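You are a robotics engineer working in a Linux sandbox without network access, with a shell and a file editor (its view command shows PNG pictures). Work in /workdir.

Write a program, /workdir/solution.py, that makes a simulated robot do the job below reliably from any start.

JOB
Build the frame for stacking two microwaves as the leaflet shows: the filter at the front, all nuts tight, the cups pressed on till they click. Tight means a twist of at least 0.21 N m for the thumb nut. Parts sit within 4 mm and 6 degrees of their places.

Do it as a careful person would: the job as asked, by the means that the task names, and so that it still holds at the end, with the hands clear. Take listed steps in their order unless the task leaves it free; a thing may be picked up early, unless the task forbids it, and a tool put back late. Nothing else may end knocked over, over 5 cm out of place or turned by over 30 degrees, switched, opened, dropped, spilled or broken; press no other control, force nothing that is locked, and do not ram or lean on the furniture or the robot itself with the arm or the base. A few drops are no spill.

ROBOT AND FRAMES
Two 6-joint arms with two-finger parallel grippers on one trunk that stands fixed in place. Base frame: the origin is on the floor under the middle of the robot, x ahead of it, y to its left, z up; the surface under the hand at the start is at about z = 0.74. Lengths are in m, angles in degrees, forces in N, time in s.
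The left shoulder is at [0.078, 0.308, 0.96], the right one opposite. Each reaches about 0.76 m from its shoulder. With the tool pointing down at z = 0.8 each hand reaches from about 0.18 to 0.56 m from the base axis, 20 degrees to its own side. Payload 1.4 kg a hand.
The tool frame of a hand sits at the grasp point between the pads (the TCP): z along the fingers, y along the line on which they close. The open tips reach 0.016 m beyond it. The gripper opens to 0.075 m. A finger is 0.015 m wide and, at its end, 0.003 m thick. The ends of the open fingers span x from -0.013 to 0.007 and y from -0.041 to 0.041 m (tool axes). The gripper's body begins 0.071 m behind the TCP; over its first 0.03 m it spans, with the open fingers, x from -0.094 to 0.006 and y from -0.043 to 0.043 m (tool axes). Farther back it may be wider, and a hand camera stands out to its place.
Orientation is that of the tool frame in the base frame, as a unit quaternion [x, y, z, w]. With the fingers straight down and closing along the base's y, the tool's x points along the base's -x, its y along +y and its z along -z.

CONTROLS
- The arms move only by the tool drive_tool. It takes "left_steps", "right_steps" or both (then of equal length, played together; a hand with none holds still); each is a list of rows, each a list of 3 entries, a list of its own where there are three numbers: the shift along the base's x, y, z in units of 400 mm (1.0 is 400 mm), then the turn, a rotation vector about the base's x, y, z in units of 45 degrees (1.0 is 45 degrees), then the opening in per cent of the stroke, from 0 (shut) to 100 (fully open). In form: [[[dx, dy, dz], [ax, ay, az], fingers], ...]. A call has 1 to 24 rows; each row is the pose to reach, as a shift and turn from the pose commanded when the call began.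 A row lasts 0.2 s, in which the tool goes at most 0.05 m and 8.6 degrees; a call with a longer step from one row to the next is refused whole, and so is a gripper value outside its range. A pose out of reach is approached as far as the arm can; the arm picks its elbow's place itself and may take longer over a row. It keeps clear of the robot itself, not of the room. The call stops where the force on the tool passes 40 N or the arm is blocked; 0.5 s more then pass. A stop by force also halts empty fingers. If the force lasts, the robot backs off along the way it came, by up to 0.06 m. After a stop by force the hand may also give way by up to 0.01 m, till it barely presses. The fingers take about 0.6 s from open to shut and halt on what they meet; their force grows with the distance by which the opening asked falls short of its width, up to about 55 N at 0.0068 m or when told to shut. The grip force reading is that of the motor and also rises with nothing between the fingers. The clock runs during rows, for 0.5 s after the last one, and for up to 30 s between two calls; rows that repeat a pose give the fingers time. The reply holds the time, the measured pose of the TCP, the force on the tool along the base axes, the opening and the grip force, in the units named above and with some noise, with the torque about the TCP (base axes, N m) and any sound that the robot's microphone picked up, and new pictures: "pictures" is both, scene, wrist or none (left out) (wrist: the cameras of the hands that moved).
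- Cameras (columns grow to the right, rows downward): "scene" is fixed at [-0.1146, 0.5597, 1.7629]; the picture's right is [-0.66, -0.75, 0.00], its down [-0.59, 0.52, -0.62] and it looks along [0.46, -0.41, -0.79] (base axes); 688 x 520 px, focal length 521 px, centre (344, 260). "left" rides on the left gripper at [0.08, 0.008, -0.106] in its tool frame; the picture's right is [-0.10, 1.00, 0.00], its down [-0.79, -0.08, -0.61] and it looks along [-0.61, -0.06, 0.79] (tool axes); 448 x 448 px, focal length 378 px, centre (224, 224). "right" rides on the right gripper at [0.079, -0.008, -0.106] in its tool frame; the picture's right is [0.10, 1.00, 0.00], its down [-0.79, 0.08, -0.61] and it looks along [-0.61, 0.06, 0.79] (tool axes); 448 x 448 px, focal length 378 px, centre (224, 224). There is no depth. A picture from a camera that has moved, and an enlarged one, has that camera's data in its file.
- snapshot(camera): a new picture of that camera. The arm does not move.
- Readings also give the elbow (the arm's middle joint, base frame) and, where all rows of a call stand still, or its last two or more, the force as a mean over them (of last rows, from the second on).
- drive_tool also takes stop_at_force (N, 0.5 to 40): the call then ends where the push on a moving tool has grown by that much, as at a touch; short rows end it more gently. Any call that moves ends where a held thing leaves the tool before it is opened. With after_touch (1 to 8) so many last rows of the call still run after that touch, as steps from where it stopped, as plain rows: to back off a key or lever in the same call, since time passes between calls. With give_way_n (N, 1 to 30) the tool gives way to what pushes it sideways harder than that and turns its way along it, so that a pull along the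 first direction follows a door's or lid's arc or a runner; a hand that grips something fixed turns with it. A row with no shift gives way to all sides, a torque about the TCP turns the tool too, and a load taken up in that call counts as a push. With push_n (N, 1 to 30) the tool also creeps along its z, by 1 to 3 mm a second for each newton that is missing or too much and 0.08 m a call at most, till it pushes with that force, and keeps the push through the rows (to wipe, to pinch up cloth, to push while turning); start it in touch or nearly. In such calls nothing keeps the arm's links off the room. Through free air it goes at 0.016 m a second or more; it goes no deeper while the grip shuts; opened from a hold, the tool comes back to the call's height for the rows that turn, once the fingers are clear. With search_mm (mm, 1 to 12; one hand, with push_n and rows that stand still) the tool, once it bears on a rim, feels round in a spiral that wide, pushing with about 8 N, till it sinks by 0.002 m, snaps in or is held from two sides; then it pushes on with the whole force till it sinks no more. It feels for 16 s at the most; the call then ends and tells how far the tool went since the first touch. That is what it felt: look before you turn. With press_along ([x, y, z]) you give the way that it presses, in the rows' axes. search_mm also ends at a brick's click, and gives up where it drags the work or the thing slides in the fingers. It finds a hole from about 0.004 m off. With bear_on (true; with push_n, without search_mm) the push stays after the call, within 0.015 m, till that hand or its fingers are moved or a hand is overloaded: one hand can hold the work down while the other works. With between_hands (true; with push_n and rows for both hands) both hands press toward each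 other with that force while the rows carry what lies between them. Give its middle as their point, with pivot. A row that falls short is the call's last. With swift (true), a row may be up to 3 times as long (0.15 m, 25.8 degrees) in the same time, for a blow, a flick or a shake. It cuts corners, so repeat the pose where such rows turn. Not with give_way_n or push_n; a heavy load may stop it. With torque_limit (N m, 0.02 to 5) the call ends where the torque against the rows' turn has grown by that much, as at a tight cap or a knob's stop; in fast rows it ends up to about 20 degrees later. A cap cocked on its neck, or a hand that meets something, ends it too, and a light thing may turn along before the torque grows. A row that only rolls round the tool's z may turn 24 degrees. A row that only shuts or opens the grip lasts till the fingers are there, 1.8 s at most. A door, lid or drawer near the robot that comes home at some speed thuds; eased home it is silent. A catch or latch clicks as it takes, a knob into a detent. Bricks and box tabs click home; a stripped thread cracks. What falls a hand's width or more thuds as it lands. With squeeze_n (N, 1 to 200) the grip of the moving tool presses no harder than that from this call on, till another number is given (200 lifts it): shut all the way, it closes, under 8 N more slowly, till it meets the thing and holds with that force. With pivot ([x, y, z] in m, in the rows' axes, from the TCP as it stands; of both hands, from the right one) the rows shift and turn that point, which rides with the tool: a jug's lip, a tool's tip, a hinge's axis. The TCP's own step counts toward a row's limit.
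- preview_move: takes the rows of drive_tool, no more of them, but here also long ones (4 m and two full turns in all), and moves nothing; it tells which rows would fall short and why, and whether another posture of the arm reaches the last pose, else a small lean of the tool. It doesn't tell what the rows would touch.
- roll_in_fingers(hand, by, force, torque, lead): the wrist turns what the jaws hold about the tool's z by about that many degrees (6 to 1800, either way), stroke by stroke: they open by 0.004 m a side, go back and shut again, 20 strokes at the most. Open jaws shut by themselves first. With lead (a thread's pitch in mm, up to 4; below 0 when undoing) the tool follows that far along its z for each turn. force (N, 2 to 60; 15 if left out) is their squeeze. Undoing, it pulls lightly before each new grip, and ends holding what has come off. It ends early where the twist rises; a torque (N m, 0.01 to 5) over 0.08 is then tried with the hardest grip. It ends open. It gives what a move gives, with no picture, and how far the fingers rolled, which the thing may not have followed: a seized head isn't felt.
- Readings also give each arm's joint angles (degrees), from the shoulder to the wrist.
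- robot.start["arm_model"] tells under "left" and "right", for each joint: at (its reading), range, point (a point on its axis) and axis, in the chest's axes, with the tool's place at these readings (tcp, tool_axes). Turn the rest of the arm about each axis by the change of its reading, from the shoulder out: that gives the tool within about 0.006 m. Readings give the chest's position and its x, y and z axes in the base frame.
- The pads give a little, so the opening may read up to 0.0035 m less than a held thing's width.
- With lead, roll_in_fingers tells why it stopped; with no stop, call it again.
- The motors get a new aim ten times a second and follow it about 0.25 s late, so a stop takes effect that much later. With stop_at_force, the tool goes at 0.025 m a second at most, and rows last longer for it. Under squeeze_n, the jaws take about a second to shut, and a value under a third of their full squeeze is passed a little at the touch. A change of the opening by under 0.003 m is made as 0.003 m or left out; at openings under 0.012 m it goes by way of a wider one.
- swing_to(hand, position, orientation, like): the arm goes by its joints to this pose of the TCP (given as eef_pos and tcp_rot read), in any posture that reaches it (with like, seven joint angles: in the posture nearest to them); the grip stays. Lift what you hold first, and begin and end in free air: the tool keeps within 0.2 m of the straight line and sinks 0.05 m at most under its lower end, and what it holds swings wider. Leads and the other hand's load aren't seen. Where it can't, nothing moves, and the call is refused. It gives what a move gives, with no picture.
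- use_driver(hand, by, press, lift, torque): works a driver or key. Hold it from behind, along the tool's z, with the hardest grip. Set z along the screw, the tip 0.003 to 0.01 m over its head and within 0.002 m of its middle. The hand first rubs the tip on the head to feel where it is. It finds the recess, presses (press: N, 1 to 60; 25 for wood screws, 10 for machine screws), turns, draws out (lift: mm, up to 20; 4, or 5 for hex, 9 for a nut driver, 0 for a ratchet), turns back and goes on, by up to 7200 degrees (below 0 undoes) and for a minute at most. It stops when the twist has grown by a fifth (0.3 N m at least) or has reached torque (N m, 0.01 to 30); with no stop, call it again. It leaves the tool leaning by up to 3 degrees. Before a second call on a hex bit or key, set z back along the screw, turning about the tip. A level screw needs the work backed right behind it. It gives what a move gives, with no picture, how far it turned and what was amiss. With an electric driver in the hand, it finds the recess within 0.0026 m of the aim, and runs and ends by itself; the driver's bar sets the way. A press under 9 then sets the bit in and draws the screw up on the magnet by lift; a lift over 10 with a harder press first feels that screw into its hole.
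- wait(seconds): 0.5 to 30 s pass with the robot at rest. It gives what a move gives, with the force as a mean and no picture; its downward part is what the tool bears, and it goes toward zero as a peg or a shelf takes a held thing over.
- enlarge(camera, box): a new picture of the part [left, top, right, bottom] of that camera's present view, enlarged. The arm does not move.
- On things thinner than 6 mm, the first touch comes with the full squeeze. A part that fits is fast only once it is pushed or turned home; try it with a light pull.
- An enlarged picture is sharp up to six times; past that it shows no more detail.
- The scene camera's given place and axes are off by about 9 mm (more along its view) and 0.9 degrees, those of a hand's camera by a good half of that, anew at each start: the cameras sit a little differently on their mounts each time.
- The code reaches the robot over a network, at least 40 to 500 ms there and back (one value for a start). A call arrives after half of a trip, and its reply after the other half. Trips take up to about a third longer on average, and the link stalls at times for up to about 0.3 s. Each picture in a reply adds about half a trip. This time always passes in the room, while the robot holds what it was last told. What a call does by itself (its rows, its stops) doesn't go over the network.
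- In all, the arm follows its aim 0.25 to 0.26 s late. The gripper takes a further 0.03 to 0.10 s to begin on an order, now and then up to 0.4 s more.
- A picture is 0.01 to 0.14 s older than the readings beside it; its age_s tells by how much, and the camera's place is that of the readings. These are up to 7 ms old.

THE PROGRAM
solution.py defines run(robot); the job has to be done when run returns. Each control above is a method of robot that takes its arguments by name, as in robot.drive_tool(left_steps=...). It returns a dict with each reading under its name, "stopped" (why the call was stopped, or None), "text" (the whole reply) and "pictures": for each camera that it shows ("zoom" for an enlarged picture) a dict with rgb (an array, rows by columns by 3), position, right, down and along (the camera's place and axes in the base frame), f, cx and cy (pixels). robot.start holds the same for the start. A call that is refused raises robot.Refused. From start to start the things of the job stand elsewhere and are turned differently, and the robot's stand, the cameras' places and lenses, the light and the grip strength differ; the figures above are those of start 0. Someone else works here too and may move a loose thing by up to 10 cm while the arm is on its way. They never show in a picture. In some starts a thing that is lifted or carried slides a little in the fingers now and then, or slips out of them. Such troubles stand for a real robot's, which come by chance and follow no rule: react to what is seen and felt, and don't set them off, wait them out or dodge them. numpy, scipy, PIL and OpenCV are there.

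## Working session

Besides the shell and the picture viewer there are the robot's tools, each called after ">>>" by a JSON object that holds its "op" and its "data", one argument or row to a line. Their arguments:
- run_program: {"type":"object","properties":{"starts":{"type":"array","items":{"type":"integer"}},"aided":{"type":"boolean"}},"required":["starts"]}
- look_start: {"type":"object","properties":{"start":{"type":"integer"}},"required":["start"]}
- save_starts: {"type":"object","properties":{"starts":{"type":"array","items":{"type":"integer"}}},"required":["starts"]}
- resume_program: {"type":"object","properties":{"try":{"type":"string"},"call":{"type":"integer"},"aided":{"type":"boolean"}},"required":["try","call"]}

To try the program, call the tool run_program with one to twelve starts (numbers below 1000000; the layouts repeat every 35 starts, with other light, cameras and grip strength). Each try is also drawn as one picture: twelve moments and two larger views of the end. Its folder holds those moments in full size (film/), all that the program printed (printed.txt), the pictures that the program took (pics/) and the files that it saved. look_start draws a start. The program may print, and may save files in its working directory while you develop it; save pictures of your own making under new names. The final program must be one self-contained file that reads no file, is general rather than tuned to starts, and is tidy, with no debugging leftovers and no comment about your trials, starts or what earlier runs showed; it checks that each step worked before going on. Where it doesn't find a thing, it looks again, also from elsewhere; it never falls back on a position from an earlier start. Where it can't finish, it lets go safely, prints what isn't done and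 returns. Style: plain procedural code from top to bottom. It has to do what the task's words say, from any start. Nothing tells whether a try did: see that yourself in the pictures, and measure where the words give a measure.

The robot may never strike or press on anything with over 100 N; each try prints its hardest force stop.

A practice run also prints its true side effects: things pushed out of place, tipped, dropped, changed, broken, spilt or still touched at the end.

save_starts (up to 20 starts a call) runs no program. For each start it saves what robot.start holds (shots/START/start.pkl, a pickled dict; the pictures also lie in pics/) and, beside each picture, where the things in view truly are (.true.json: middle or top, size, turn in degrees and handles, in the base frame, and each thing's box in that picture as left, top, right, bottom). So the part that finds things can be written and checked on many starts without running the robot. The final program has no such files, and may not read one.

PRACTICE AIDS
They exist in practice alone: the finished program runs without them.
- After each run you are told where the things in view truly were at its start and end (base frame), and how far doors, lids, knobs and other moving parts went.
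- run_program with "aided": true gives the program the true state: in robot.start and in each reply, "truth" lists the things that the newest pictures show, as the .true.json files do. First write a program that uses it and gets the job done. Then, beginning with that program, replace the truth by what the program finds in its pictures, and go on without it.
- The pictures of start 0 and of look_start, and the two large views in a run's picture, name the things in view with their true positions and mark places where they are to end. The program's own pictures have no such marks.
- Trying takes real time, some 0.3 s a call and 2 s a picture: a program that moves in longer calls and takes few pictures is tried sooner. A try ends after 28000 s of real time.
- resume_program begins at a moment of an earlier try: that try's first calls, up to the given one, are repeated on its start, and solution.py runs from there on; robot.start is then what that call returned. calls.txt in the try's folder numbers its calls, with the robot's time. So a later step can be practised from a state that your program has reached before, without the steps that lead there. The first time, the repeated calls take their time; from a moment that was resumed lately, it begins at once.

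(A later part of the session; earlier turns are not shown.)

```bash
cd /workdir && cat src/90_job.py src/80_handling.py
```

```text
# ---------------------------------------------------------------- the job

def corners(x, z):
    return [shift(s * x, y, z) for y in (0.23, -0.23) for s in (1, -1)]


def sides(x, z):
    return [shift(x, y, z) for y in (0.23, -0.23)]


# The leaflet's steps, with the places in the plate's frame; its x axis points away from the front.
STEPS = [(kind, place) for kind, places in (
    ('pillar', corners(0.13, 0.028)),
    ('long vent', [shift(0.13, 0, 0.027) @ turn(2, 90)]),
    ('short vent', sides(0, 0.027)),
    ('filter', [shift(-0.13, 0, 0.027) @ turn(2, 90)]),
    ('rail', sides(0, 0.058)),
    ('nut', corners(0.13, 0.07075)),
    ('cup', corners(0.18, 0.0725)),
    ('stop', sides(0.21675, 0.0785)),
) for place in places]
# How far over its place a part rests before it is made fast, and what makes it fast.
FASTENING = {'nut': (7.3 * MM, tighten), 'cup': (MM, press_on)}


def hands_for(place):
    return [hand for hand in SIDE if SIDE[hand] * place[1, 3] > -0.1]


def holder():
    return next((hand for hand in SIDE if ARM[hand]['held']), None)


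def put_on(robot, kind, place):
    """Fetches a part of a kind and brings it to rest at a place on the plate; gives its name."""
    for _ in range(4):
        hand = holder() or pick(robot, find(robot, kind, place), place, hands_for(place))
        name = ARM[hand]['held']
        end = reachable_end(hand, goal_choices(name, place))
        if kind in PANELS and (end is None or angle_between(BODY[name]['pose'], ARM[hand]['planned']) > 12):
            straighten(robot, hand, place)
            end = reachable_end(hand, goal_choices(name, place))
        if end is not None:
            return (fit_small if kind in COLOUR else fit_long)(robot, hand, place, end)
        if kind not in PANELS:
            set_down(robot, hand, place)
    raise Setback('a %s cannot be taken so that it fits' % kind)


def back_off(robot):
    """Frees the empty hands from whatever they may touch."""
    for hand, arm in ARM.items():
        if not arm['held'] and clearance(hand, true_joints(hand), obstacles(hand), tool_balls(arm['opening'])) < 0:
            with contextlib.suppress(Setback):
                relax(robot, hand)
                if arm['grip'] == 0 and arm['opening'] > 2 * MM:
                    set_grip(robot, hand, arm['opening'] + 0.012, 1)
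                withdraw(robot, hand, 0.05)


def install(robot, kind, place):
    """Does one step of the leaflet, beginning anew after a setback, and with a new grasp after three with the same."""
    proud, fasten = FASTENING.get(kind, (0.0, None))
    name, in_hand = None, 0
    for tries_left in range(11, -1, -1):
        try:
            if in_hand == 3 and kind not in PANELS:
                set_down(robot, holder(), place)
            name = name or put_on(robot, kind, place @ shift(z=proud))
            if fasten:
                hand = hands_for(place)[0]
                fasten(robot, hand, name, place)
                loosen(name, spread(0.3, 0.3, 1, 1, 1, 0))
                accept(name, place, check_seat(robot, hand, name, place))
            return
        except Setback as setback:
            dbg_log('SETBACK', setback)  #dbg
            dbg_setback()  #dbg
            back_off(robot)
            name = name if name in built() else None
            in_hand = in_hand % 3 + 1 if holder() else 0
            if not tries_left:
                raise setback


def bring_stop_near(robot, place):
    """Moves a stop onto the plate if the finished frame would leave no way to take and fit it; True if there is one."""
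    frame = [placed(planes, where('plate') @ spot) for kind, spot in STEPS if kind != 'stop'
             for planes in SHAPE[kind]['solids']]
    for _ in range(6):
        try:
            if not holder():
                name = find(robot, 'stop', place)
                if choose_grasp(name, hands_for(place), goal_choices(name, place), frame):
                    return True
                pick(robot, name, place, SIDE, relay=True)
            set_down(robot, holder(), place)
        except Setback as setback:
            dbg_log('SETBACK', setback)  #dbg
            back_off(robot)
            if 'out of reach' in str(setback) and not holder():
                break
    return False


def get_bearings(robot):
    """Calibrates on the plate and finds the parts, beginning anew after a setback."""
    for tries_left in range(2, -1, -1):
        try:
            calibrate(robot)
            return survey(robot)
        except Setback as setback:
            dbg_log('SETBACK', setback)  #dbg
            reset_filter(robot.start)
            if not tries_left:
                raise setback


def run(robot):
    start_filter(robot.start)
    left, awkward = list(STEPS), [place for kind, place in STEPS if kind == 'stop']
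    JOB.update(left=left, awkward=awkward); was = resumed(robot); left, awkward = JOB.setdefault('left', STEPS[len(JOB.get('parts', ())):]), JOB['awkward']  #dbg
    try:
        get_bearings(robot)
        while left:
            kind, place = left[0]
            checkpoint(robot, '%d %s' % (len(STEPS) - len(left) + 1, kind))  #dbg
            if len(STEPS) - len(left) in (0, 5, 7, 8, 9):
                awkward[:] = [spot for spot in awkward if not bring_stop_near(robot, spot)]
            install(robot, kind, place)
            left.pop(0)
        print('The frame is built.')
        log('ALL DONE')  #dbg
    except Setback as setback:
        print('Stopped because %s. Not fitted: %s.' % (setback, ', '.join(kind for kind, _ in left)))
        log('FAILED', setback)  #dbg
        with contextlib.suppress(Setback):
            if holder():
                set_down(robot, holder(), left[0][1])
    except Exception:  #dbg
        log('FAILED', traceback.format_exc())  #dbg
    for hand in SIDE:
        with contextlib.suppress(Setback):
            park(robot, hand)


# ---------------------------------------------------------------- picking up and putting down

def built():
    return [name for name in things() if BODY[name]['parent'] == 'plate']


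def follow_plate(view):
    """Notices when the arm, or the plate with all that is on it, is not quite where it is expected."""
    best = match(view, 'plate', riders=built())
    for name, push, support in ((BODY[view['camera']]['parent'], np.diag(WANDER * 5) ** 2, 0.82),
                                ('plate', spread(3, 3, 0.5, 0.05, 0.05, 0.5), 0.72),
                                ('plate', spread(15, 15, 0.5, 0.05, 0.05, 3), 0.72)):
        if not best or best['support'] > 0.72:
            return
        loosen(name, push)
        fit = match(view, 'plate', riders=built())
        dbg_log('FOLLOW %s %.2f' % (name, best['support']), fit and '%.2f n %d sur %.1f' % (fit['support'], fit['count'], fit['surprise']), fit and fmt(untwist(inverse(inverse(where(view['camera'])) @ where('plate')) @ fit['pose'])))  #dbg
        if fit and fit['support'] > max(support, best['support'] + 0.15) and fit['count'] > 80 and fit['surprise'] < 4:
            blur = np.linalg.inv(np.eye(6) + fit['information'] @ spread(0.7, 0.7, 0.7, 0.15, 0.15, 0.15))
            return fuse('plate', view['camera'], fit['pose'], blur @ fit['information'], blur @ fit['pull'])
        loosen(name, -push)


def register(view):
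    """Ties a picture to the plate and to what is built on it."""
    follow_plate(view)
    sight(view, 'plate', support=0.7)
    for name in built():
        sight(view, name, support=0.65)


def nearest(kind, point, reach=math.inf):
    """The loose part of a kind that is nearest to a point, those on the same side first; or None."""
    distances = {name: np.linalg.norm((where(name)[:3, 3] - point) * (1, 2, 0)) for name in loose(kind)}
    return min((name for name in distances if distances[name] < reach), key=distances.get, default=None)


def inspect(view, name):
    """Fits a loose part anew from a close view; gives the name that it then has."""
    kind, pose = BODY[name]['kind'], where(name)
    if kind not in COLOUR or pose[2, 3] > TABLE + 0.045:
        register(view)
        if track(view, name, [spread(0.1, 0.1, 0.1, 0.1, 0.1, 0.1), spread(3, 3, 3, 3, 1, 1)]) is False:
            raise lost(name, 'is not where it was')
        return name
    share, seen = colour_share(view, name, pose)
    if seen < 0.75 and (share > 0.6 or seen < 0.1):
        register(view)
        sight(view, name)
        return name
    forget(name)
    register(view)
    review(view)
    name = nearest(kind, pose[:3, 3], 0.06)
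    if not name:
        MISSED[kind] = pose
        raise Setback('a %s is not where it was' % kind)
    return name


def look_near(robot, point, distance, more_yaw, name=None):
    """A picture of a point by the hand on its side, or None."""
    hand = 'left' if point[1] > 0 else 'right'
    park(robot, OTHER[hand])
    return look_from_shoulder(robot, hand, point, distance, name, more_yaw)


def ends_of(name):
    """The points of a long part that go into or over something, in the room."""
    return moved(where(name), np.array(FIT[BODY[name]['kind']][0]) * MM * (1, 1, 0))


def look_over(robot, name):
    """Measures both ends of a loose long part, from aslant; True if it is there."""
    pose, found = where(name), []
    lengthwise = BODY[name]['kind'] in PANELS and abs(pose[0, 0]) > 0.7
    for point, s in zip(ends_of(name), (1, -1)):
        view = look_near(robot, point * 0.7 + pose[:3, 3] * 0.3, 0.3, 55 * s * lengthwise, name)
        if view:
            register(view)
            found.append(sight(view, name))
    return any(found) and False not in found


def move(robot, hand, tool):
    """Goes to a tool pose through free air, with the other hand out of the way if need be."""
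    q = solve(hand, tool)
    if q is None or not go(robot, hand, q):
        park(robot, OTHER[hand])
        if q is None or not go(robot, hand, q):
            raise Setback('the %s hand finds no way' % hand)


def withdraw(robot, hand, height):
    """Lifts the tool straight up as far as it can, up to a height."""
    for share in (1, 0.85, 0.7, 0.5, 0.3):
        goal = shift(z=height * share) @ where(hand)
        if joint_room(hand, solve(hand, goal)) > -1:
            return glide(robot, hand, goal, 0.012)


def in_tool_axes(inside, cov):
    """A held part's covariance in its own axes from one in the tool's axes, about the point between the fingertips."""
    carry = adjoint(inverse(inside) @ shift(z=0.008))
    return carry @ cov @ carry.T


def aim_at(robot, name, place, hands, relay):
    """Brings a hand before a part, and looks at it till the choice of a grasp holds; gives its name and that choice."""
    kind, hand = BODY[name]['kind'], None
    for attempt in range(6):
        choice = None
        for ends, able in [(goal_choices, hands)] * (not relay) + [(relay_choices, SIDE)] * (kind in COLOUR):
            for some in ([hand] if hand in able else []), [other for other in able if other != hand]:
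                choice = choice or some and choose_grasp(name, some, ends(name, place))
        if choice:
            hand, before = choice[0], standoff(choice[1])
            off = max(np.abs(miss(hand, before, (0, 0, 0))).max() / 0.01, angle_between(where(hand), before) / 6)
            if attempt and off < 1 + attempt:
                return name, choice
            park(robot, OTHER[hand])
            want_opening(hand, choice[4])
            move(robot, hand, before)
            name = inspect(snapshot(robot, hand), name)
        elif attempt < 2:
            view = look_near(robot, where(name)[:3, 3], 0.22, 40 - 80 * attempt, name)
            name = inspect(view, name) if view else name
        else:
            break
    raise Setback('a %s is out of reach' % kind)


def draw_out(robot, hand):
    """Takes a leaning panel out so that its stand stays behind: righted if the arm can do that, else drawn the way it leans."""
    panel = where(ARM[hand]['held'])
    lean, foot = panel[:3, 2] * (1, 1, 0), moved(panel, (0, 0, -0.024))
    scene, balls = bundle(fixtures(hand, floor=0.0)), tool_balls(ARM[hand]['opening'], load_of(hand))
    ways = [(away, height, 1) for away, height, _ in block((0, 0.03, 0.06), (0.035, 0.055), (0,))]
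    for away, height, righting in ways + [(0.11 * share, 0.035, 0.35 * share) for share in (1, 0.8, 0.6, 0.4, 0.2, 0)]:
        goal = about(foot, height * UP + away * lean, righting * np.cross(lean, UP)) @ where(hand)
        postures = [solve(hand, between(where(hand), goal, share)) for share in (0.5, 1)]
        if all(joint_room(hand, q) > 0 and clearance(hand, q, scene, balls) > room for q, room in zip(postures, (0, 4 * MM))):
            break
    dbg_log('draw out', away, height, righting, lean)  #dbg
    glide(robot, hand, goal, 0.006)


def pull_clear(robot, hand):
    """Draws a rail out from under the robot's base, if its end reaches there."""
    under = 0.175 - moved(where(ARM[hand]['held']), SHAPE['rail']['corners'])[:, 0].min()
    if under > 0:
        glide(robot, hand, shift(z=0.01) @ where(hand), 0.004)
        glide(robot, hand, shift(x=under) @ where(hand), 0.006)


def pick(robot, name, place, hands, relay=False):
    """Takes up a part with a grasp that serves its place, or else a relay; gives the hand that holds it."""
    name, (hand, tool, inside, width, opening) = aim_at(robot, name, place, hands, relay)
    kind, arm = BODY[name]['kind'], ARM[hand]
    want_opening(hand, opening)
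    glide(robot, hand, between(tool, standoff(tool), 0.8), 0.01)
    glide(robot, hand, shift(z=0.002) @ tool @ shift(z=-0.015), 0.008, 0)
    glide(robot, hand, tool, 0.006)
    hover(robot, hand, tool, [(0, 0, FINGERTIP)], 1.7 * MM, 2, shift(*-RETREAT * tool[:3, 2]))
    if np.abs(miss(hand, tool, (0, 0, FINGERTIP))).max() > 7 * MM:
        arm['margin'] += 1.5 * MM * (not arm['synced'])
        glide(robot, hand, standoff(tool), 0.01)
        raise Setback('the fingers do not get round a %s' % kind)
    set_grip(robot, hand, 0, 2, squeeze_n=SQUEEZE[kind])
    dbg_log('closed', name, '%.1f of %.1f' % (ARM[hand]['opening'] / MM, width / MM), ARM[hand]['squeeze'], fmt(untwist(inverse(tool) @ where(hand))))  #dbg
    if not max(0.72 * width - 1.5 * MM, 1.2 * MM) < arm['opening'] < width + 5 * MM:
        set_grip(robot, hand, opening, 1)
        glide(robot, hand, standoff(tool), 0.01)
        raise lost(name, 'is not between the fingers')
    inside = twist(untwist(inverse(where(hand)) @ tool) * (1, 0, 1, 0, 1, 0)) @ inside
    unsure = spread(1.5, 1, 1.2, 3, 3, 5) if kind in COLOUR else spread(3, 0.5, 3, 1, 2, 0.5)
    put_body(name, kind, hand, inside, in_tool_axes(inside, unsure))
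    arm.update(held=name, taken=where(hand), planned=inside)
    if kind in PANELS:
        draw_out(robot, hand)
    elif kind == 'rail':
        pull_clear(robot, hand)
    withdraw(robot, hand, RISE[kind] - 0.035 if kind in PANELS else max(0.06, RISE[kind]))
    dbg_log('lifted', (ARM[hand]['read'] - ARM[hand]['command'])[:3, 3] / MM, miss(hand, shift(z=max(0.06, RISE[kind])) @ tool, (0, 0, 0)) / MM, ARM[hand]['force'])  #dbg
    measure_held(robot, hand)
    return hand


def edge_on(view, name, fit):
    """What is left of a panel's fit when it is seen from above: only the plane through the eye and its top edge."""
    top, along = np.array([0, 0, 0.024]), np.array([1.0, 0, 0])
    ray = (inverse(fit['pose'])[:3, 3] - top) * (0, 1, 1)
    across = np.cross(along, ray)
    free = np.array([[*along, 0, 0, 0], [*ray, 0, 0, 0], [*np.cross(top, along), *along], [*np.cross(top, across), *across]])
    blur = np.linalg.inv(np.eye(6) + fit['information'] @ free.T @ free * 10)
    return dict(fit, information=blur @ fit['information'], pull=blur @ fit['pull'], surprise=0.0)


def track(view, name, shifts, support=0.5):
    """Measures a body that may have shifted by one of some covariances, the least first; as sight does otherwise."""
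    fits = []
    for rank, cov in enumerate(shifts):
        loosen(name, cov)
        fit = match(view, name)
        loosen(name, -cov)
        if fit and BODY[name]['kind'] in PANELS and view['camera'].split()[0] == BODY[name]['parent']:
            fit = edge_on(view, name, fit)
        if fit and fit['surprise'] < 5:
            fits.append((fit['support'] - 0.002 * fit['surprise'] ** 2 - 0.05 * rank, rank, fit))
        if not fit or fits and max(fits)[0] > 0.9 - 0.05 * rank:
            break
    if not fits:
        dbg_sight(view, name, fit, False)  #dbg
        return fit and False
    _, rank, fit = max(fits)
    dbg_sight(view, name, dict(fit, note='rank %d' % rank), fit['support'] > support)  #dbg
    if fit['support'] > support:
        loosen(name, shifts[rank])
        fuse(name, view['camera'], fit['pose'], fit['information'], fit['pull'])
    return bool(fit['support'] > support)


def measure_held(robot, hand, view=None):
    """Makes sure that the hand still has its part, and measures it in a picture, by default the hand's own."""
    name = ARM[hand]['held']
    kind = BODY[name]['kind']
    view = view or snapshot(robot, hand)
    if ARM[hand]['opening'] < 1.2 * MM:
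        raise lost(name, 'slipped out of the fingers')
    register(view)
    scale = np.array([1, 0.3, 1, 1, 3, 1] if kind in COLOUR else [1, 0.1, 1, 0.2, 0.7, 0.05])
    shifts = [in_tool_axes(BODY[name]['pose'], spread(*scale * mm)) for mm in (0.2, 2, 6)]
    if track(view, name, shifts, 0.3 if kind == 'cup' else 0.5) is False and kind in COLOUR:
        raise Setback('the %s in the hand cannot be made out' % kind)


def release(robot, hand, parent):
    """Lets go of a part that is borne by something else, and draws back; gives its name."""
    arm = ARM[hand]
    name = arm['held']
    attach(name, parent)
    arm['held'] = None
    relax(robot, hand)
    set_grip(robot, hand, arm['opening'] + 0.012, 1)
    loosen(name, spread(1.5, 1.5, 3, 2, 2, 3) if BODY[name]['kind'] in COLOUR else spread(1.5, 1, 5, 2, 0.7, 0.3))
    withdraw(robot, hand, 0.06)
    return name


def reachable_end(hand, choices):
    """Of some (cost, pose) for the held part, the best one, in the plate's frame; or None."""
    name = ARM[hand]['held']
    scene = bundle(fixtures(hand, floor=0.0))
    end = best_pose(hand, choices, inverse(BODY[name]['pose']), ARM[hand]['opening'] + 0.006, scene,
                    RISE[BODY[name]['kind']], slack=1.0)[1]
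    return None if end is None else inverse(where('plate')) @ end


def tool_for(hand, end, height):
    """The tool pose that holds the part at a height over an end given in the plate's frame."""
    return shift(z=height) @ where('plate') @ end @ inverse(BODY[ARM[hand]['held']]['pose'])


def set_down(robot, hand, place):
    """Puts the held part on a free spot of the plate if it is small and there is one, else back where it was taken."""
    name = ARM[hand]['held']
    kind = BODY[name]['kind']
    end = reachable_end(hand, relay_choices(name, place)) if kind in COLOUR else None
    if end is None:
        end = inverse(where('plate')) @ ARM[hand]['taken'] @ BODY[name]['pose']
    move(robot, hand, tool_for(hand, end, RISE[kind]))
    register(snapshot(robot, hand))
    glide(robot, hand, tool_for(hand, end, 0.015), 0.008)
    hover(robot, hand, tool_for(hand, end, 0.012), [(0, 0, 0)], (3 if kind in COLOUR else 1) * MM, 3)
    sink(robot, hand, 0.013 + miss(hand, tool_for(hand, end, 0.008), (0, 0, 0))[2])
    name = release(robot, hand, None)
    inspect(snapshot(robot, hand), name)
```

```bash
cd /workdir && cat dev/lg.sh; grep -n -E "SETBACK|FAILED|STEP|checkpoint|CK" runs/048_start44/log.txt | head -30; sed -n 1,3p runs/048_start44/log.txt | cut -c1-200
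```

```text
#!/bin/bash
# lg.sh run from to [pattern of see lines to keep]
d=$(ls -d /workdir/runs/$1* | head -1)
awk -v a=${2:-0} -v b=${3:-99999} -v p="${4:-NOTHING}" '{n=substr($1,2)+0} /^\[/{keep=(n>=a&&n<=b)} keep&&($3!="see"||$0~p)&&($3!="hover"||"hover"~p){print}' $d/log.txt | sed 's/  */ /g; s/array//g; s/\([0-9]\.[0-9][0-9]\)[0-9]*/\1/g' | cut -c1-150
62:[74 150s] CHECKPOINT 1 pillar real 131
104:[111 229s] CHECKPOINT 2 pillar real 214
129:[131 268s] CHECKPOINT 3 pillar real 254
134:[134 276s] SETBACK a pillar is not where it was
143:[138 284s] SETBACK a pillar is not where it was
149:[142 292s] SETBACK a pillar is not where it was
158:[146 300s] SETBACK a pillar is not where it was
170:[150 308s] SETBACK a pillar is not where it was
177:[154 317s] SETBACK a pillar is not where it was
178:[154 317s] FAILED Traceback (most recent call last):
[5 8s]   see 0005 left  plate OK  sup 1.00 n 91 sur 1.4 (-2.29 1.88 9.08 | -1.75 -2.51 -0.71) 
[7 11s]   see 0007 left  plate OK  sup 0.99 n 76 sur 1.4 (-0.97 2.64 -2.63 | 0.56 -0.74 -0.12) 
[9 16s]   see 0009 left  plate OK  sup 0.98 n 86 sur 1.5 (-2.48 -0.71 -0.76 | 0.51 0.35 0.04) 
```

View /workdir/runs/048_start44/film.png

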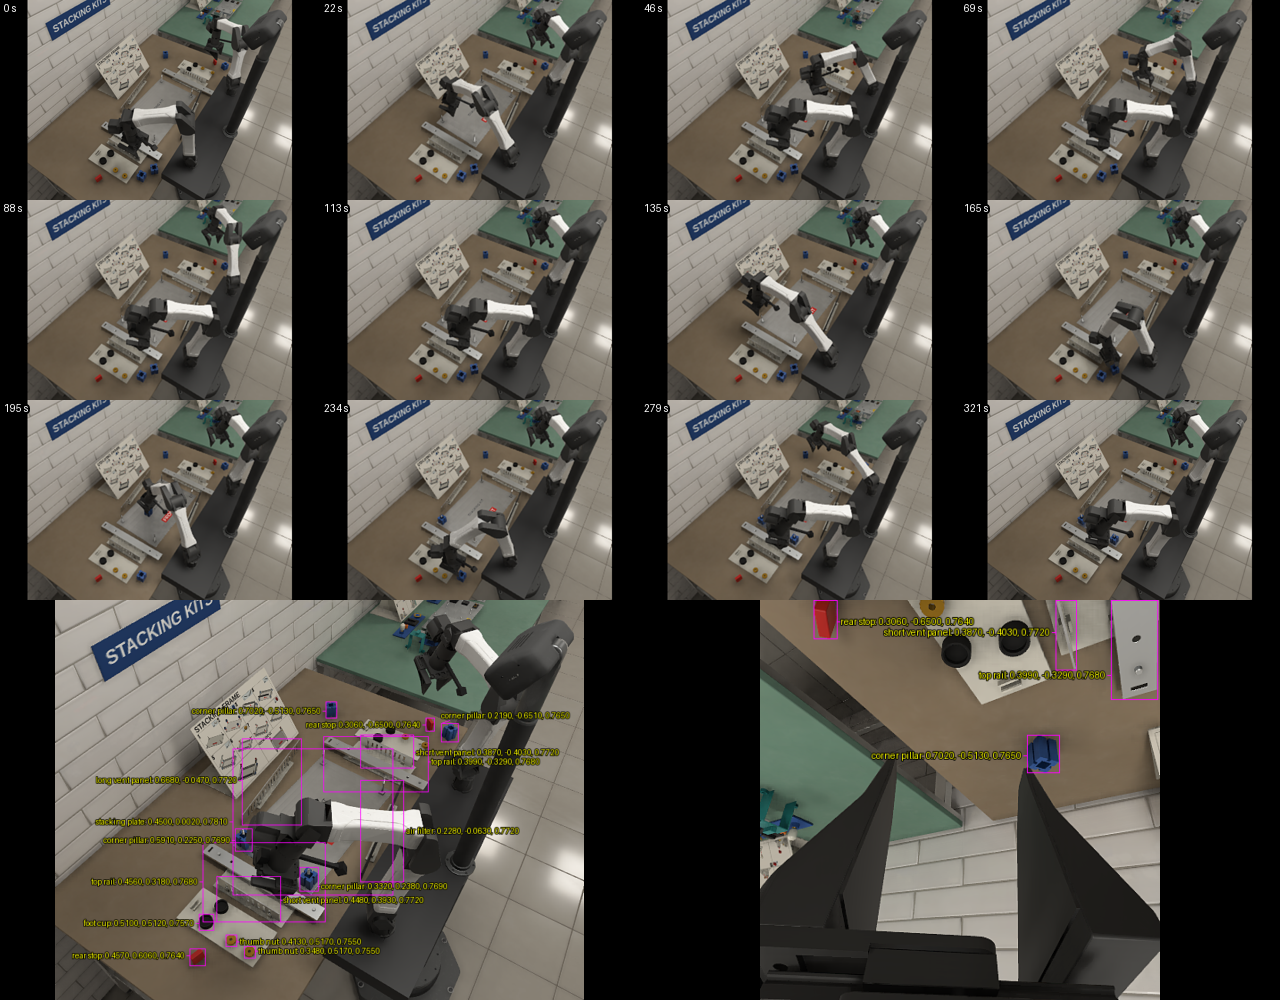

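```bash
cd /workdir && sed -n 20,64p runs/048_start44/log.txt | cut -c1-200; sed -n 128,178p runs/048_start44/log.txt | cut -c1-200
```

```text
[44 86s]   see 0044 right nut 1 OK  sup 0.92 n 36 sur 0.7 (-0.45 0.98 0.37 | 4.39 2.63 0.94) new ['0.95', '0.86', '0.80'] share 1.00 seen 0.75 beside 0.00
[44 86s]   see 0044 right stop 1 OK  sup 0.96 n 51 sur 0.5 (0.51 -1.41 -0.73 | -3.07 1.42 -1.32) new ['0.77', '0.77', '0.63', '0.50'] share 0.99 seen 1.00 beside 0.03
[46 89s]   see 0046 right nut 2 OK  sup 0.77 n 53 sur 0.6 (0.97 0.10 2.40 | 0.31 2.79 0.95) new ['0.97', '0.88', '0.83'] share 1.00 seen 1.00 beside 0.00
[46 89s]   see 0046 right cup 1 OK  sup 0.79 n 80 sur 0.6 (0.93 0.39 2.82 | -1.29 0.06 0.35) new ['1.01', '0.85'] share 1.00 seen 1.00 beside 0.00
[46 89s]   see 0046 right cup 2 OK  sup 0.79 n 84 sur 0.6 (1.37 0.72 1.99 | -2.41 0.35 0.31) new ['1.03', '0.88'] share 1.00 seen 1.00 beside 0.00
[46 89s]   see 0046 right stop 1 OK  sup 0.93 n 59 sur 2.5 (-0.35 1.99 -1.44 | -0.18 0.89 -0.28) 
[48 93s]   see 0048 right nut 2 OK  sup 0.91 n 34 sur 1.3 (-0.93 0.38 -0.11 | 0.01 -1.35 1.78) 
[48 93s]   see 0048 right nut 3 BAD sup 1.00 n 35 sur 0.8 (-0.55 -0.79 -0.37 | -1.91 -5.79 -1.83) new ['0.83', '0.75', '0.72'] share 1.00 seen 0.39 beside 0.00
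[48 93s]   see 0048 right cup 1 OK  sup 0.75 n 59 sur 1.0 (0.34 0.52 1.48 | 0.40 0.07 -0.42) 
[48 93s]   see 0048 right cup 2 OK  sup 0.72 n 65 sur 0.2 (0.27 0.06 0.34 | 0.04 0.01 -0.18) 
[50 97s]   see 0050 right pillar 2 OK  sup 0.93 n 129 sur 1.5 (-2.21 -3.85 -2.99 | -7.29 5.06 0.52) new ['0.80', '0.74'] share 1.00 seen 1.00 beside 0.00
[52 101s]   see 0052 right pillar 2 OK  sup 1.00 n 74 sur 1.5 (0.49 1.92 1.00 | 0.01 0.20 -0.03) 
[59 116s]   see 0059 left  pillar 3 OK  sup 1.00 n 87 sur 1.2 (0.61 0.63 -6.08 | 0.85 1.13 -1.44) new ['0.95', '0.65'] share 1.00 seen 1.00 beside 0.00
[59 116s]   see 0059 left  pillar 4 OK  sup 0.95 n 98 sur 1.6 (0.41 0.10 -6.02 | -7.79 3.10 3.44) new ['0.90', '0.62'] share 0.98 seen 0.78 beside 0.00
[59 116s]   see 0059 left  nut 3 OK  sup 0.95 n 40 sur 0.5 (0.52 -0.58 1.29 | 1.03 1.53 -2.06) new ['0.91', '0.83', '0.80'] share 1.00 seen 1.00 beside 0.00
[59 116s]   see 0059 left  nut 4 OK  sup 0.95 n 40 sur 0.8 (2.33 -0.22 3.00 | 1.69 0.23 0.45) new ['0.89', '0.82', '0.80'] share 1.00 seen 1.00 beside 0.00
[59 116s]   see 0059 left  cup 3 BAD sup 0.93 n 30 sur 0.7 (0.13 -1.70 2.02 | 3.67 -0.68 1.29) new ['0.97', '0.82'] share 1.00 seen 0.48 beside 0.00
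[61 120s]   see 0061 left  pillar 4 OK  sup 0.98 n 108 sur 1.4 (-0.19 0.57 -1.78 | -0.34 0.16 0.00) 
[61 120s]   see 0061 left  pillar 5 BAD sup 0.29 n 92 sur 0.6 (-1.96 0.85 -1.10 | -1.96 -2.55 -0.65) new ['0.69', '0.63'] share 0.53 seen 0.27 beside 0.00
[61 120s]   see 0061 left  nut 3 OK  sup 0.94 n 50 sur 0.8 (0.08 -0.69 0.52 | 0.06 0.48 0.61) 
[61 120s]   see 0061 left  nut 4 OK  sup 0.98 n 46 sur 0.8 (0.12 -0.13 0.06 | -0.60 -0.27 -2.34) 
[61 120s]   see 0061 left  nut 5 BAD sup 0.98 n 51 sur 0.8 (1.34 0.10 1.57 | -3.59 1.70 3.78) new ['0.96', '0.76', '0.75'] share 1.00 seen 0.28 beside 0.00
[61 120s]   see 0061 left  cup 3 BAD sup 0.88 n 41 sur 0.7 (1.77 -0.73 -2.11 | 3.31 0.68 0.89) new ['0.85', '0.75'] share 1.00 seen 0.59 beside 0.00
[61 120s]   see 0061 left  cup 3 BAD sup 0.84 n 38 sur 0.8 (0.05 -2.38 1.78 | -2.98 -3.55 -0.65) new ['0.82', '0.71'] share 1.00 seen 0.66 beside 0.00
[63 124s]   see 0063 left  nut 4 OK  sup 0.91 n 55 sur 3.3 (-1.62 1.86 -0.61 | 0.28 0.31 -0.04) 
[63 124s]   see 0063 left  nut 5 BAD sup 0.91 n 55 sur 0.3 (0.16 -0.02 -0.19 | 2.31 -1.25 -0.20) new ['0.97', '0.90', '0.82'] share 1.00 seen 0.48 beside 0.00
[63 124s]   see 0063 left  cup 3 OK  sup 0.78 n 88 sur 0.8 (-1.14 0.53 1.41 | -1.34 -5.27 -1.53) new ['1.03', '0.93'] share 1.00 seen 1.00 beside 0.00
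[63 124s]   see 0063 left  cup 4 OK  sup 0.80 n 79 sur 0.6 (0.40 -1.08 1.02 | 2.45 1.95 2.21) new ['1.02', '0.89'] share 1.00 seen 1.00 beside 0.00
[63 124s]   see 0063 left  stop 2 OK  sup 0.95 n 56 sur 0.9 (0.43 0.27 -0.52 | 1.68 -4.49 4.77) new ['0.89', '0.84', '0.70', '0.64'] share 1.00 seen 1.00 beside 0.00
[65 128s]   see 0065 left  pillar 4 OK  sup 0.94 n 115 sur 1.3 (-0.62 0.73 0.92 | 0.02 -0.04 -0.06) 
[65 128s]   see 0065 left  nut 4 OK  sup 0.77 n 35 sur 1.9 (0.94 -0.70 1.10 | 0.12 0.05 0.51) 
[65 128s]   see 0065 left  cup 3 OK  sup 0.77 n 66 sur 1.2 (-1.08 0.22 1.24 | 0.10 0.42 2.12) 
[65 128s]   see 0065 left  cup 4 OK  sup 0.75 n 59 sur 1.0 (0.30 -1.09 1.07 | -0.47 0.06 0.14) 
[65 128s]   see 0065 left  cup 5 BAD sup 0.81 n 47 sur 1.1 (0.52 0.45 1.13 | 7.29 3.54 -1.16) new ['0.89', '0.70'] share 1.00 seen 0.12 beside 0.07
[65 128s]   see 0065 left  stop 2 OK  sup 0.91 n 44 sur 1.3 (0.56 0.19 0.28 | -0.43 0.22 0.40) 
[73 144s] long rail 0.742769615650177 [0.4283 0.3176 0.7635]
[73 144s] long short vent 0.37865275382995606 [0.4355 0.3933 0.7702]
[73 144s] long rail 0.6362358570098877 [ 0.3711 -0.3299  0.7663]
[73 144s] long short vent 0.2741513833403587 [ 0.3759 -0.4051  0.7709]
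[73 144s] long long vent 0.3247940266132355 [ 0.6513 -0.0487  0.7744]
[73 144s] long filter 0.5526706910785287 [ 0.2158 -0.063   0.7723]
[73 144s] PARTS [4, 4, 4, 2] cup 1 [423, -548, 754] T1; cup 2 [443, -472, 755] T1; cup 3 [492, 451, 755] T0; cup 4 [499, 513, 755] T1; filter 1 [216, -63, 772] T0; long vent 1 [651, -49, 774] T0; nut 
[74 150s] CHECKPOINT 1 pillar real 131
[74 150s] grasp stop 2 2 2.4 ('left', 'steep 39', 35, 'lean 0', array([ 8.,  0., 17.]), array([-46.,  48.,  89.,  23.,  58., -56.]))
[74 150s] grasp stop 1 2 2.3 ('right', 'steep 29', 35, 'lean 0', array([ 6.,  0., 25.]), array([-50.,  41.,  97.,  37., 120.,  79.]))
[130 266s] SEATED? pillar 4 True [[0.4, 0.2, 0.8]] 0.3368855957343211
[131 268s] CHECKPOINT 3 pillar real 254
[131 268s] grasp pillar 2 8 4.9 ('right', 'steep 53', 40, 'lean 0', array([-0.,  0., 11.]), array([-13.,  76.,  45.,  15., 120.,  26.]))
[134 276s]   see 0134 right pillar 2 BAD sup 0.69 n 311 sur 1.6 (3.10 3.29 -3.36 | -4.77 2.22 -7.88) new ['0.72', '0.66'] share 0.73 seen 1.00 beside 0.00
[134 276s]   see 0134 right pillar 2 BAD sup 0.53 n 189 sur 1.1 (-0.39 -1.50 4.44 | -1.14 -4.17 0.17) new ['0.77', '0.58'] share 0.94 seen 1.00 beside 0.02
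[134 276s]   see 0134 right cup 5 BAD sup 0.47 n 85 sur 0.9 (-1.01 0.56 -3.31 | 4.49 -2.84 -0.20) new ['0.91', '0.85'] share 1.00 seen 0.50 beside 0.19
[134 276s] SETBACK a pillar is not where it was
[136 280s]   see 0136 right pillar 2 OK  sup 0.97 n 186 sur 1.6 (5.09 -3.42 -4.60 | 1.22 -1.01 5.11) new ['0.89', '0.78'] share 1.00 seen 1.00 beside 0.00
[136 280s] grasp pillar 2 8 4.9 ('right', 'steep 53', 40, 'lean 0', array([-0., -0., 11.]), array([-13.,  75.,  45.,  15., 120.,  26.]))
[138 284s]   see 0138 right pillar 2 BAD sup 0.38 n 229 sur 0.9 (0.29 3.09 1.49 | 2.82 -2.15 3.50) new ['0.57', '0.54'] share 0.75 seen 1.00 beside 0.11
[138 284s]   see 0138 right pillar 2 BAD sup 0.40 n 193 sur 1.1 (0.05 2.81 -1.33 | 7.38 2.37 1.00) new ['0.60', '0.59'] share 0.64 seen 1.00 beside 0.19
[138 284s]   see 0138 right cup 5 BAD sup 0.36 n 148 sur 0.7 (1.85 0.21 0.88 | -1.06 -3.02 3.39) new ['0.97', '0.68'] share 1.00 seen 1.00 beside 0.10
[138 284s]   see 0138 right cup 5 BAD sup 0.82 n 153 sur 1.1 (4.63 2.69 0.10 | 0.90 1.59 -1.74) new ['0.97', '0.80'] share 1.00 seen 1.00 beside 0.29
[138 284s]   see 0138 right cup 5 BAD sup 0.81 n 155 sur 1.2 (4.32 2.72 0.16 | 1.50 -0.79 -4.32) new ['0.80', '0.74'] share 1.00 seen 1.00 beside 0.29
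[138 284s]   see 0138 right cup 5 OK  sup 0.69 n 84 sur 0.6 (0.96 -1.02 1.58 | 2.08 0.15 -2.77) new ['0.92', '0.65'] share 1.00 seen 1.00 beside 0.10
[138 284s] SETBACK a pillar is not where it was
[140 288s]   see 0140 right pillar 2 BAD sup 0.48 n 187 sur 1.1 (-0.77 2.08 -0.08 | 4.17 3.80 -5.19) new ['0.79', '0.71'] share 0.83 seen 1.00 beside 0.00
[140 288s]   see 0140 right pillar 2 OK  sup 0.97 n 178 sur 1.2 (3.66 1.94 1.60 | 0.70 0.31 -6.58) new ['1.02', '0.94'] share 1.00 seen 1.00 beside 0.00
[140 288s]   see 0140 right cup 5 BAD sup 0.02 n 59 sur 0.2 (0.21 0.00 0.19 | 0.02 -0.01 0.07) 
[140 288s] grasp pillar 2 8 5.7 ('right', 'steep 52', 40, 'lean 0', array([-0.,  0., 11.]), array([-13.,  76.,  43.,  16., 120.,  26.]))
[142 292s]   see 0142 right cup 5 BAD sup 0.34 n 157 sur 1.3 (1.38 0.74 1.26 | 3.24 3.68 8.16) new ['0.98', '0.68'] share 1.00 seen 1.00 beside 0.19
[142 292s] SETBACK a pillar is not where it was
[144 296s]   see 0144 right pillar 2 OK  sup 0.97 n 192 sur 2.3 (-6.34 7.28 -5.83 | 3.26 5.60 1.50) new ['0.80', '0.78'] share 1.00 seen 1.00 beside 0.00
[144 296s] grasp pillar 2 8 4.8 ('right', 'steep 52', 40, 'lean 0', array([-0.,  0., 11.]), array([-13.,  75.,  45.,  15., 120.,  26.]))
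[146 300s]   see 0146 right pillar 2 BAD sup 0.53 n 247 sur 1.8 (-1.82 2.98 1.62 | 12.71 -3.66 2.44) new ['0.56', '0.45'] share 0.77 seen 1.00 beside 0.02
[146 300s]   see 0146 right pillar 2 BAD sup 0.43 n 196 sur 1.4 (-3.80 -2.71 0.15 | 8.96 1.23 1.58) new ['0.57', '0.56'] share 0.55 seen 1.00 beside 0.09
[146 300s]   see 0146 right cup 5 BAD sup 0.32 n 145 sur 1.7 (-6.29 -4.02 2.33 | -2.59 1.53 -6.08) new ['0.93', '0.75'] share 0.94 seen 1.00 beside 0.17
[146 300s]   see 0146 right cup 5 OK  sup 0.81 n 154 sur 2.5 (-4.33 5.42 3.53 | 0.55 14.42 -6.22) new ['0.93', '0.81'] share 1.00 seen 1.00 beside 0.20
[146 300s]   see 0146 right cup 6 BAD sup 0.24 n 92 sur 1.0 (-2.30 3.54 1.29 | 0.23 -3.45 1.56) new ['0.88', '0.70'] share 1.00 seen 0.47 beside 0.02
[146 300s]   see 0146 right cup 6 BAD sup 0.84 n 67 sur 0.7 (0.29 -0.73 1.40 | 2.83 -3.90 -0.37) new ['0.90', '0.66'] share 1.00 seen 0.48 beside 0.01
[146 300s] SETBACK a pillar is not where it was
[148 304s]   see 0148 right pillar 2 OK  sup 0.97 n 172 sur 2.5 (8.00 4.46 -1.22 | 3.14 3.12 -13.03) new ['0.79', '0.70'] share 1.00 seen 0.88 beside 0.00
[148 304s]   see 0148 right cup 5 BAD sup 0.24 n 83 sur 1.0 (-1.26 -0.49 0.17 | 0.01 0.02 -0.97) 
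[148 304s] grasp pillar 2 8 4.7 ('right', 'steep 52', 40, 'lean 0', array([-0.,  0., 11.]), array([-13.,  75.,  46.,  14., 120.,  26.]))
[150 308s]   see 0150 right pillar 2 BAD sup 0.46 n 197 sur 1.4 (1.64 2.51 3.21 | -6.96 -4.99 2.47) new ['0.56', '0.45'] share 0.75 seen 0.88 beside 0.03
[150 308s]   see 0150 right pillar 2 BAD sup 0.43 n 200 sur 0.9 (0.03 -1.93 -0.09 | 0.02 4.40 5.20) new ['0.63', '0.61'] share 0.71 seen 1.00 beside 0.12
[150 308s]   see 0150 right pillar 2 BAD sup 0.41 n 229 sur 1.5 (1.14 0.92 -5.09 | 3.16 -0.36 -7.79) new ['0.58', '0.53'] share 0.54 seen 1.00 beside 0.09
[150 308s]   see 0150 right cup 5 BAD sup 0.33 n 141 sur 1.1 (-0.64 0.86 0.50 | -0.71 -4.48 7.69) new ['0.84', '0.72'] share 0.89 seen 1.00 beside 0.13
[150 308s]   see 0150 right cup 5 BAD sup 0.21 n 135 sur 1.2 (2.67 0.82 0.26 | 2.01 -4.11 7.16) new ['0.87', '0.73'] share 0.97 seen 1.00 beside 0.27
[150 308s]   see 0150 right cup 5 BAD sup 0.33 n 143 sur 1.1 (-1.08 0.46 -0.32 | -5.02 -0.27 -6.78) new ['0.82', '0.66'] share 0.88 seen 1.00 beside 0.13
[150 308s]   see 0150 right cup 5 BAD sup 0.26 n 137 sur 1.8 (-2.92 -5.52 2.68 | -5.97 -1.52 -7.09) new ['0.86', '0.62'] share 0.91 seen 1.00 beside 0.18
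[150 308s]   see 0150 right cup 5 OK  sup 0.74 n 81 sur 2.2 (-9.13 -0.09 2.51 | -1.58 -10.20 -1.01) new ['0.93', '0.65'] share 1.00 seen 1.00 beside 0.08
[150 308s] SETBACK a pillar is not where it was
[152 313s]   see 0152 right pillar 2 OK  sup 0.97 n 188 sur 3.0 (9.00 5.31 -2.57 | 0.77 -0.12 -17.60) new ['0.81', '0.71'] share 1.00 seen 1.00 beside 0.00
[152 313s]   see 0152 right cup 5 BAD sup 0.09 n 58 sur 1.3 (3.03 -0.95 -0.10 | 0.03 -0.04 0.31) 
[152 313s] grasp pillar 2 8 4.7 ('right', 'steep 53', 40, 'lean 0', array([-0.,  0., 11.]), array([-13.,  75.,  46.,  14., 120.,  26.]))
[154 317s]   see 0154 right cup 5 BAD sup 0.32 n 142 sur 0.7 (-2.20 -0.01 -0.16 | 0.39 0.17 -4.22) new ['0.92', '0.66'] share 1.00 seen 1.00 beside 0.14
[154 317s]   see 0154 right cup 5 BAD sup 0.35 n 143 sur 1.2 (-0.07 0.32 0.75 | -1.30 1.43 -9.31) new ['0.90', '0.73'] share 0.97 seen 1.00 beside 0.13
[154 317s]   see 0154 right cup 5 OK  sup 0.64 n 85 sur 1.4 (-4.58 -0.72 1.71 | -2.51 -7.72 -0.54) new ['0.89', '0.66'] share 1.00 seen 1.00 beside 0.05
[154 317s] SETBACK a pillar is not where it was
[154 317s] FAILED Traceback (most recent call last):
```

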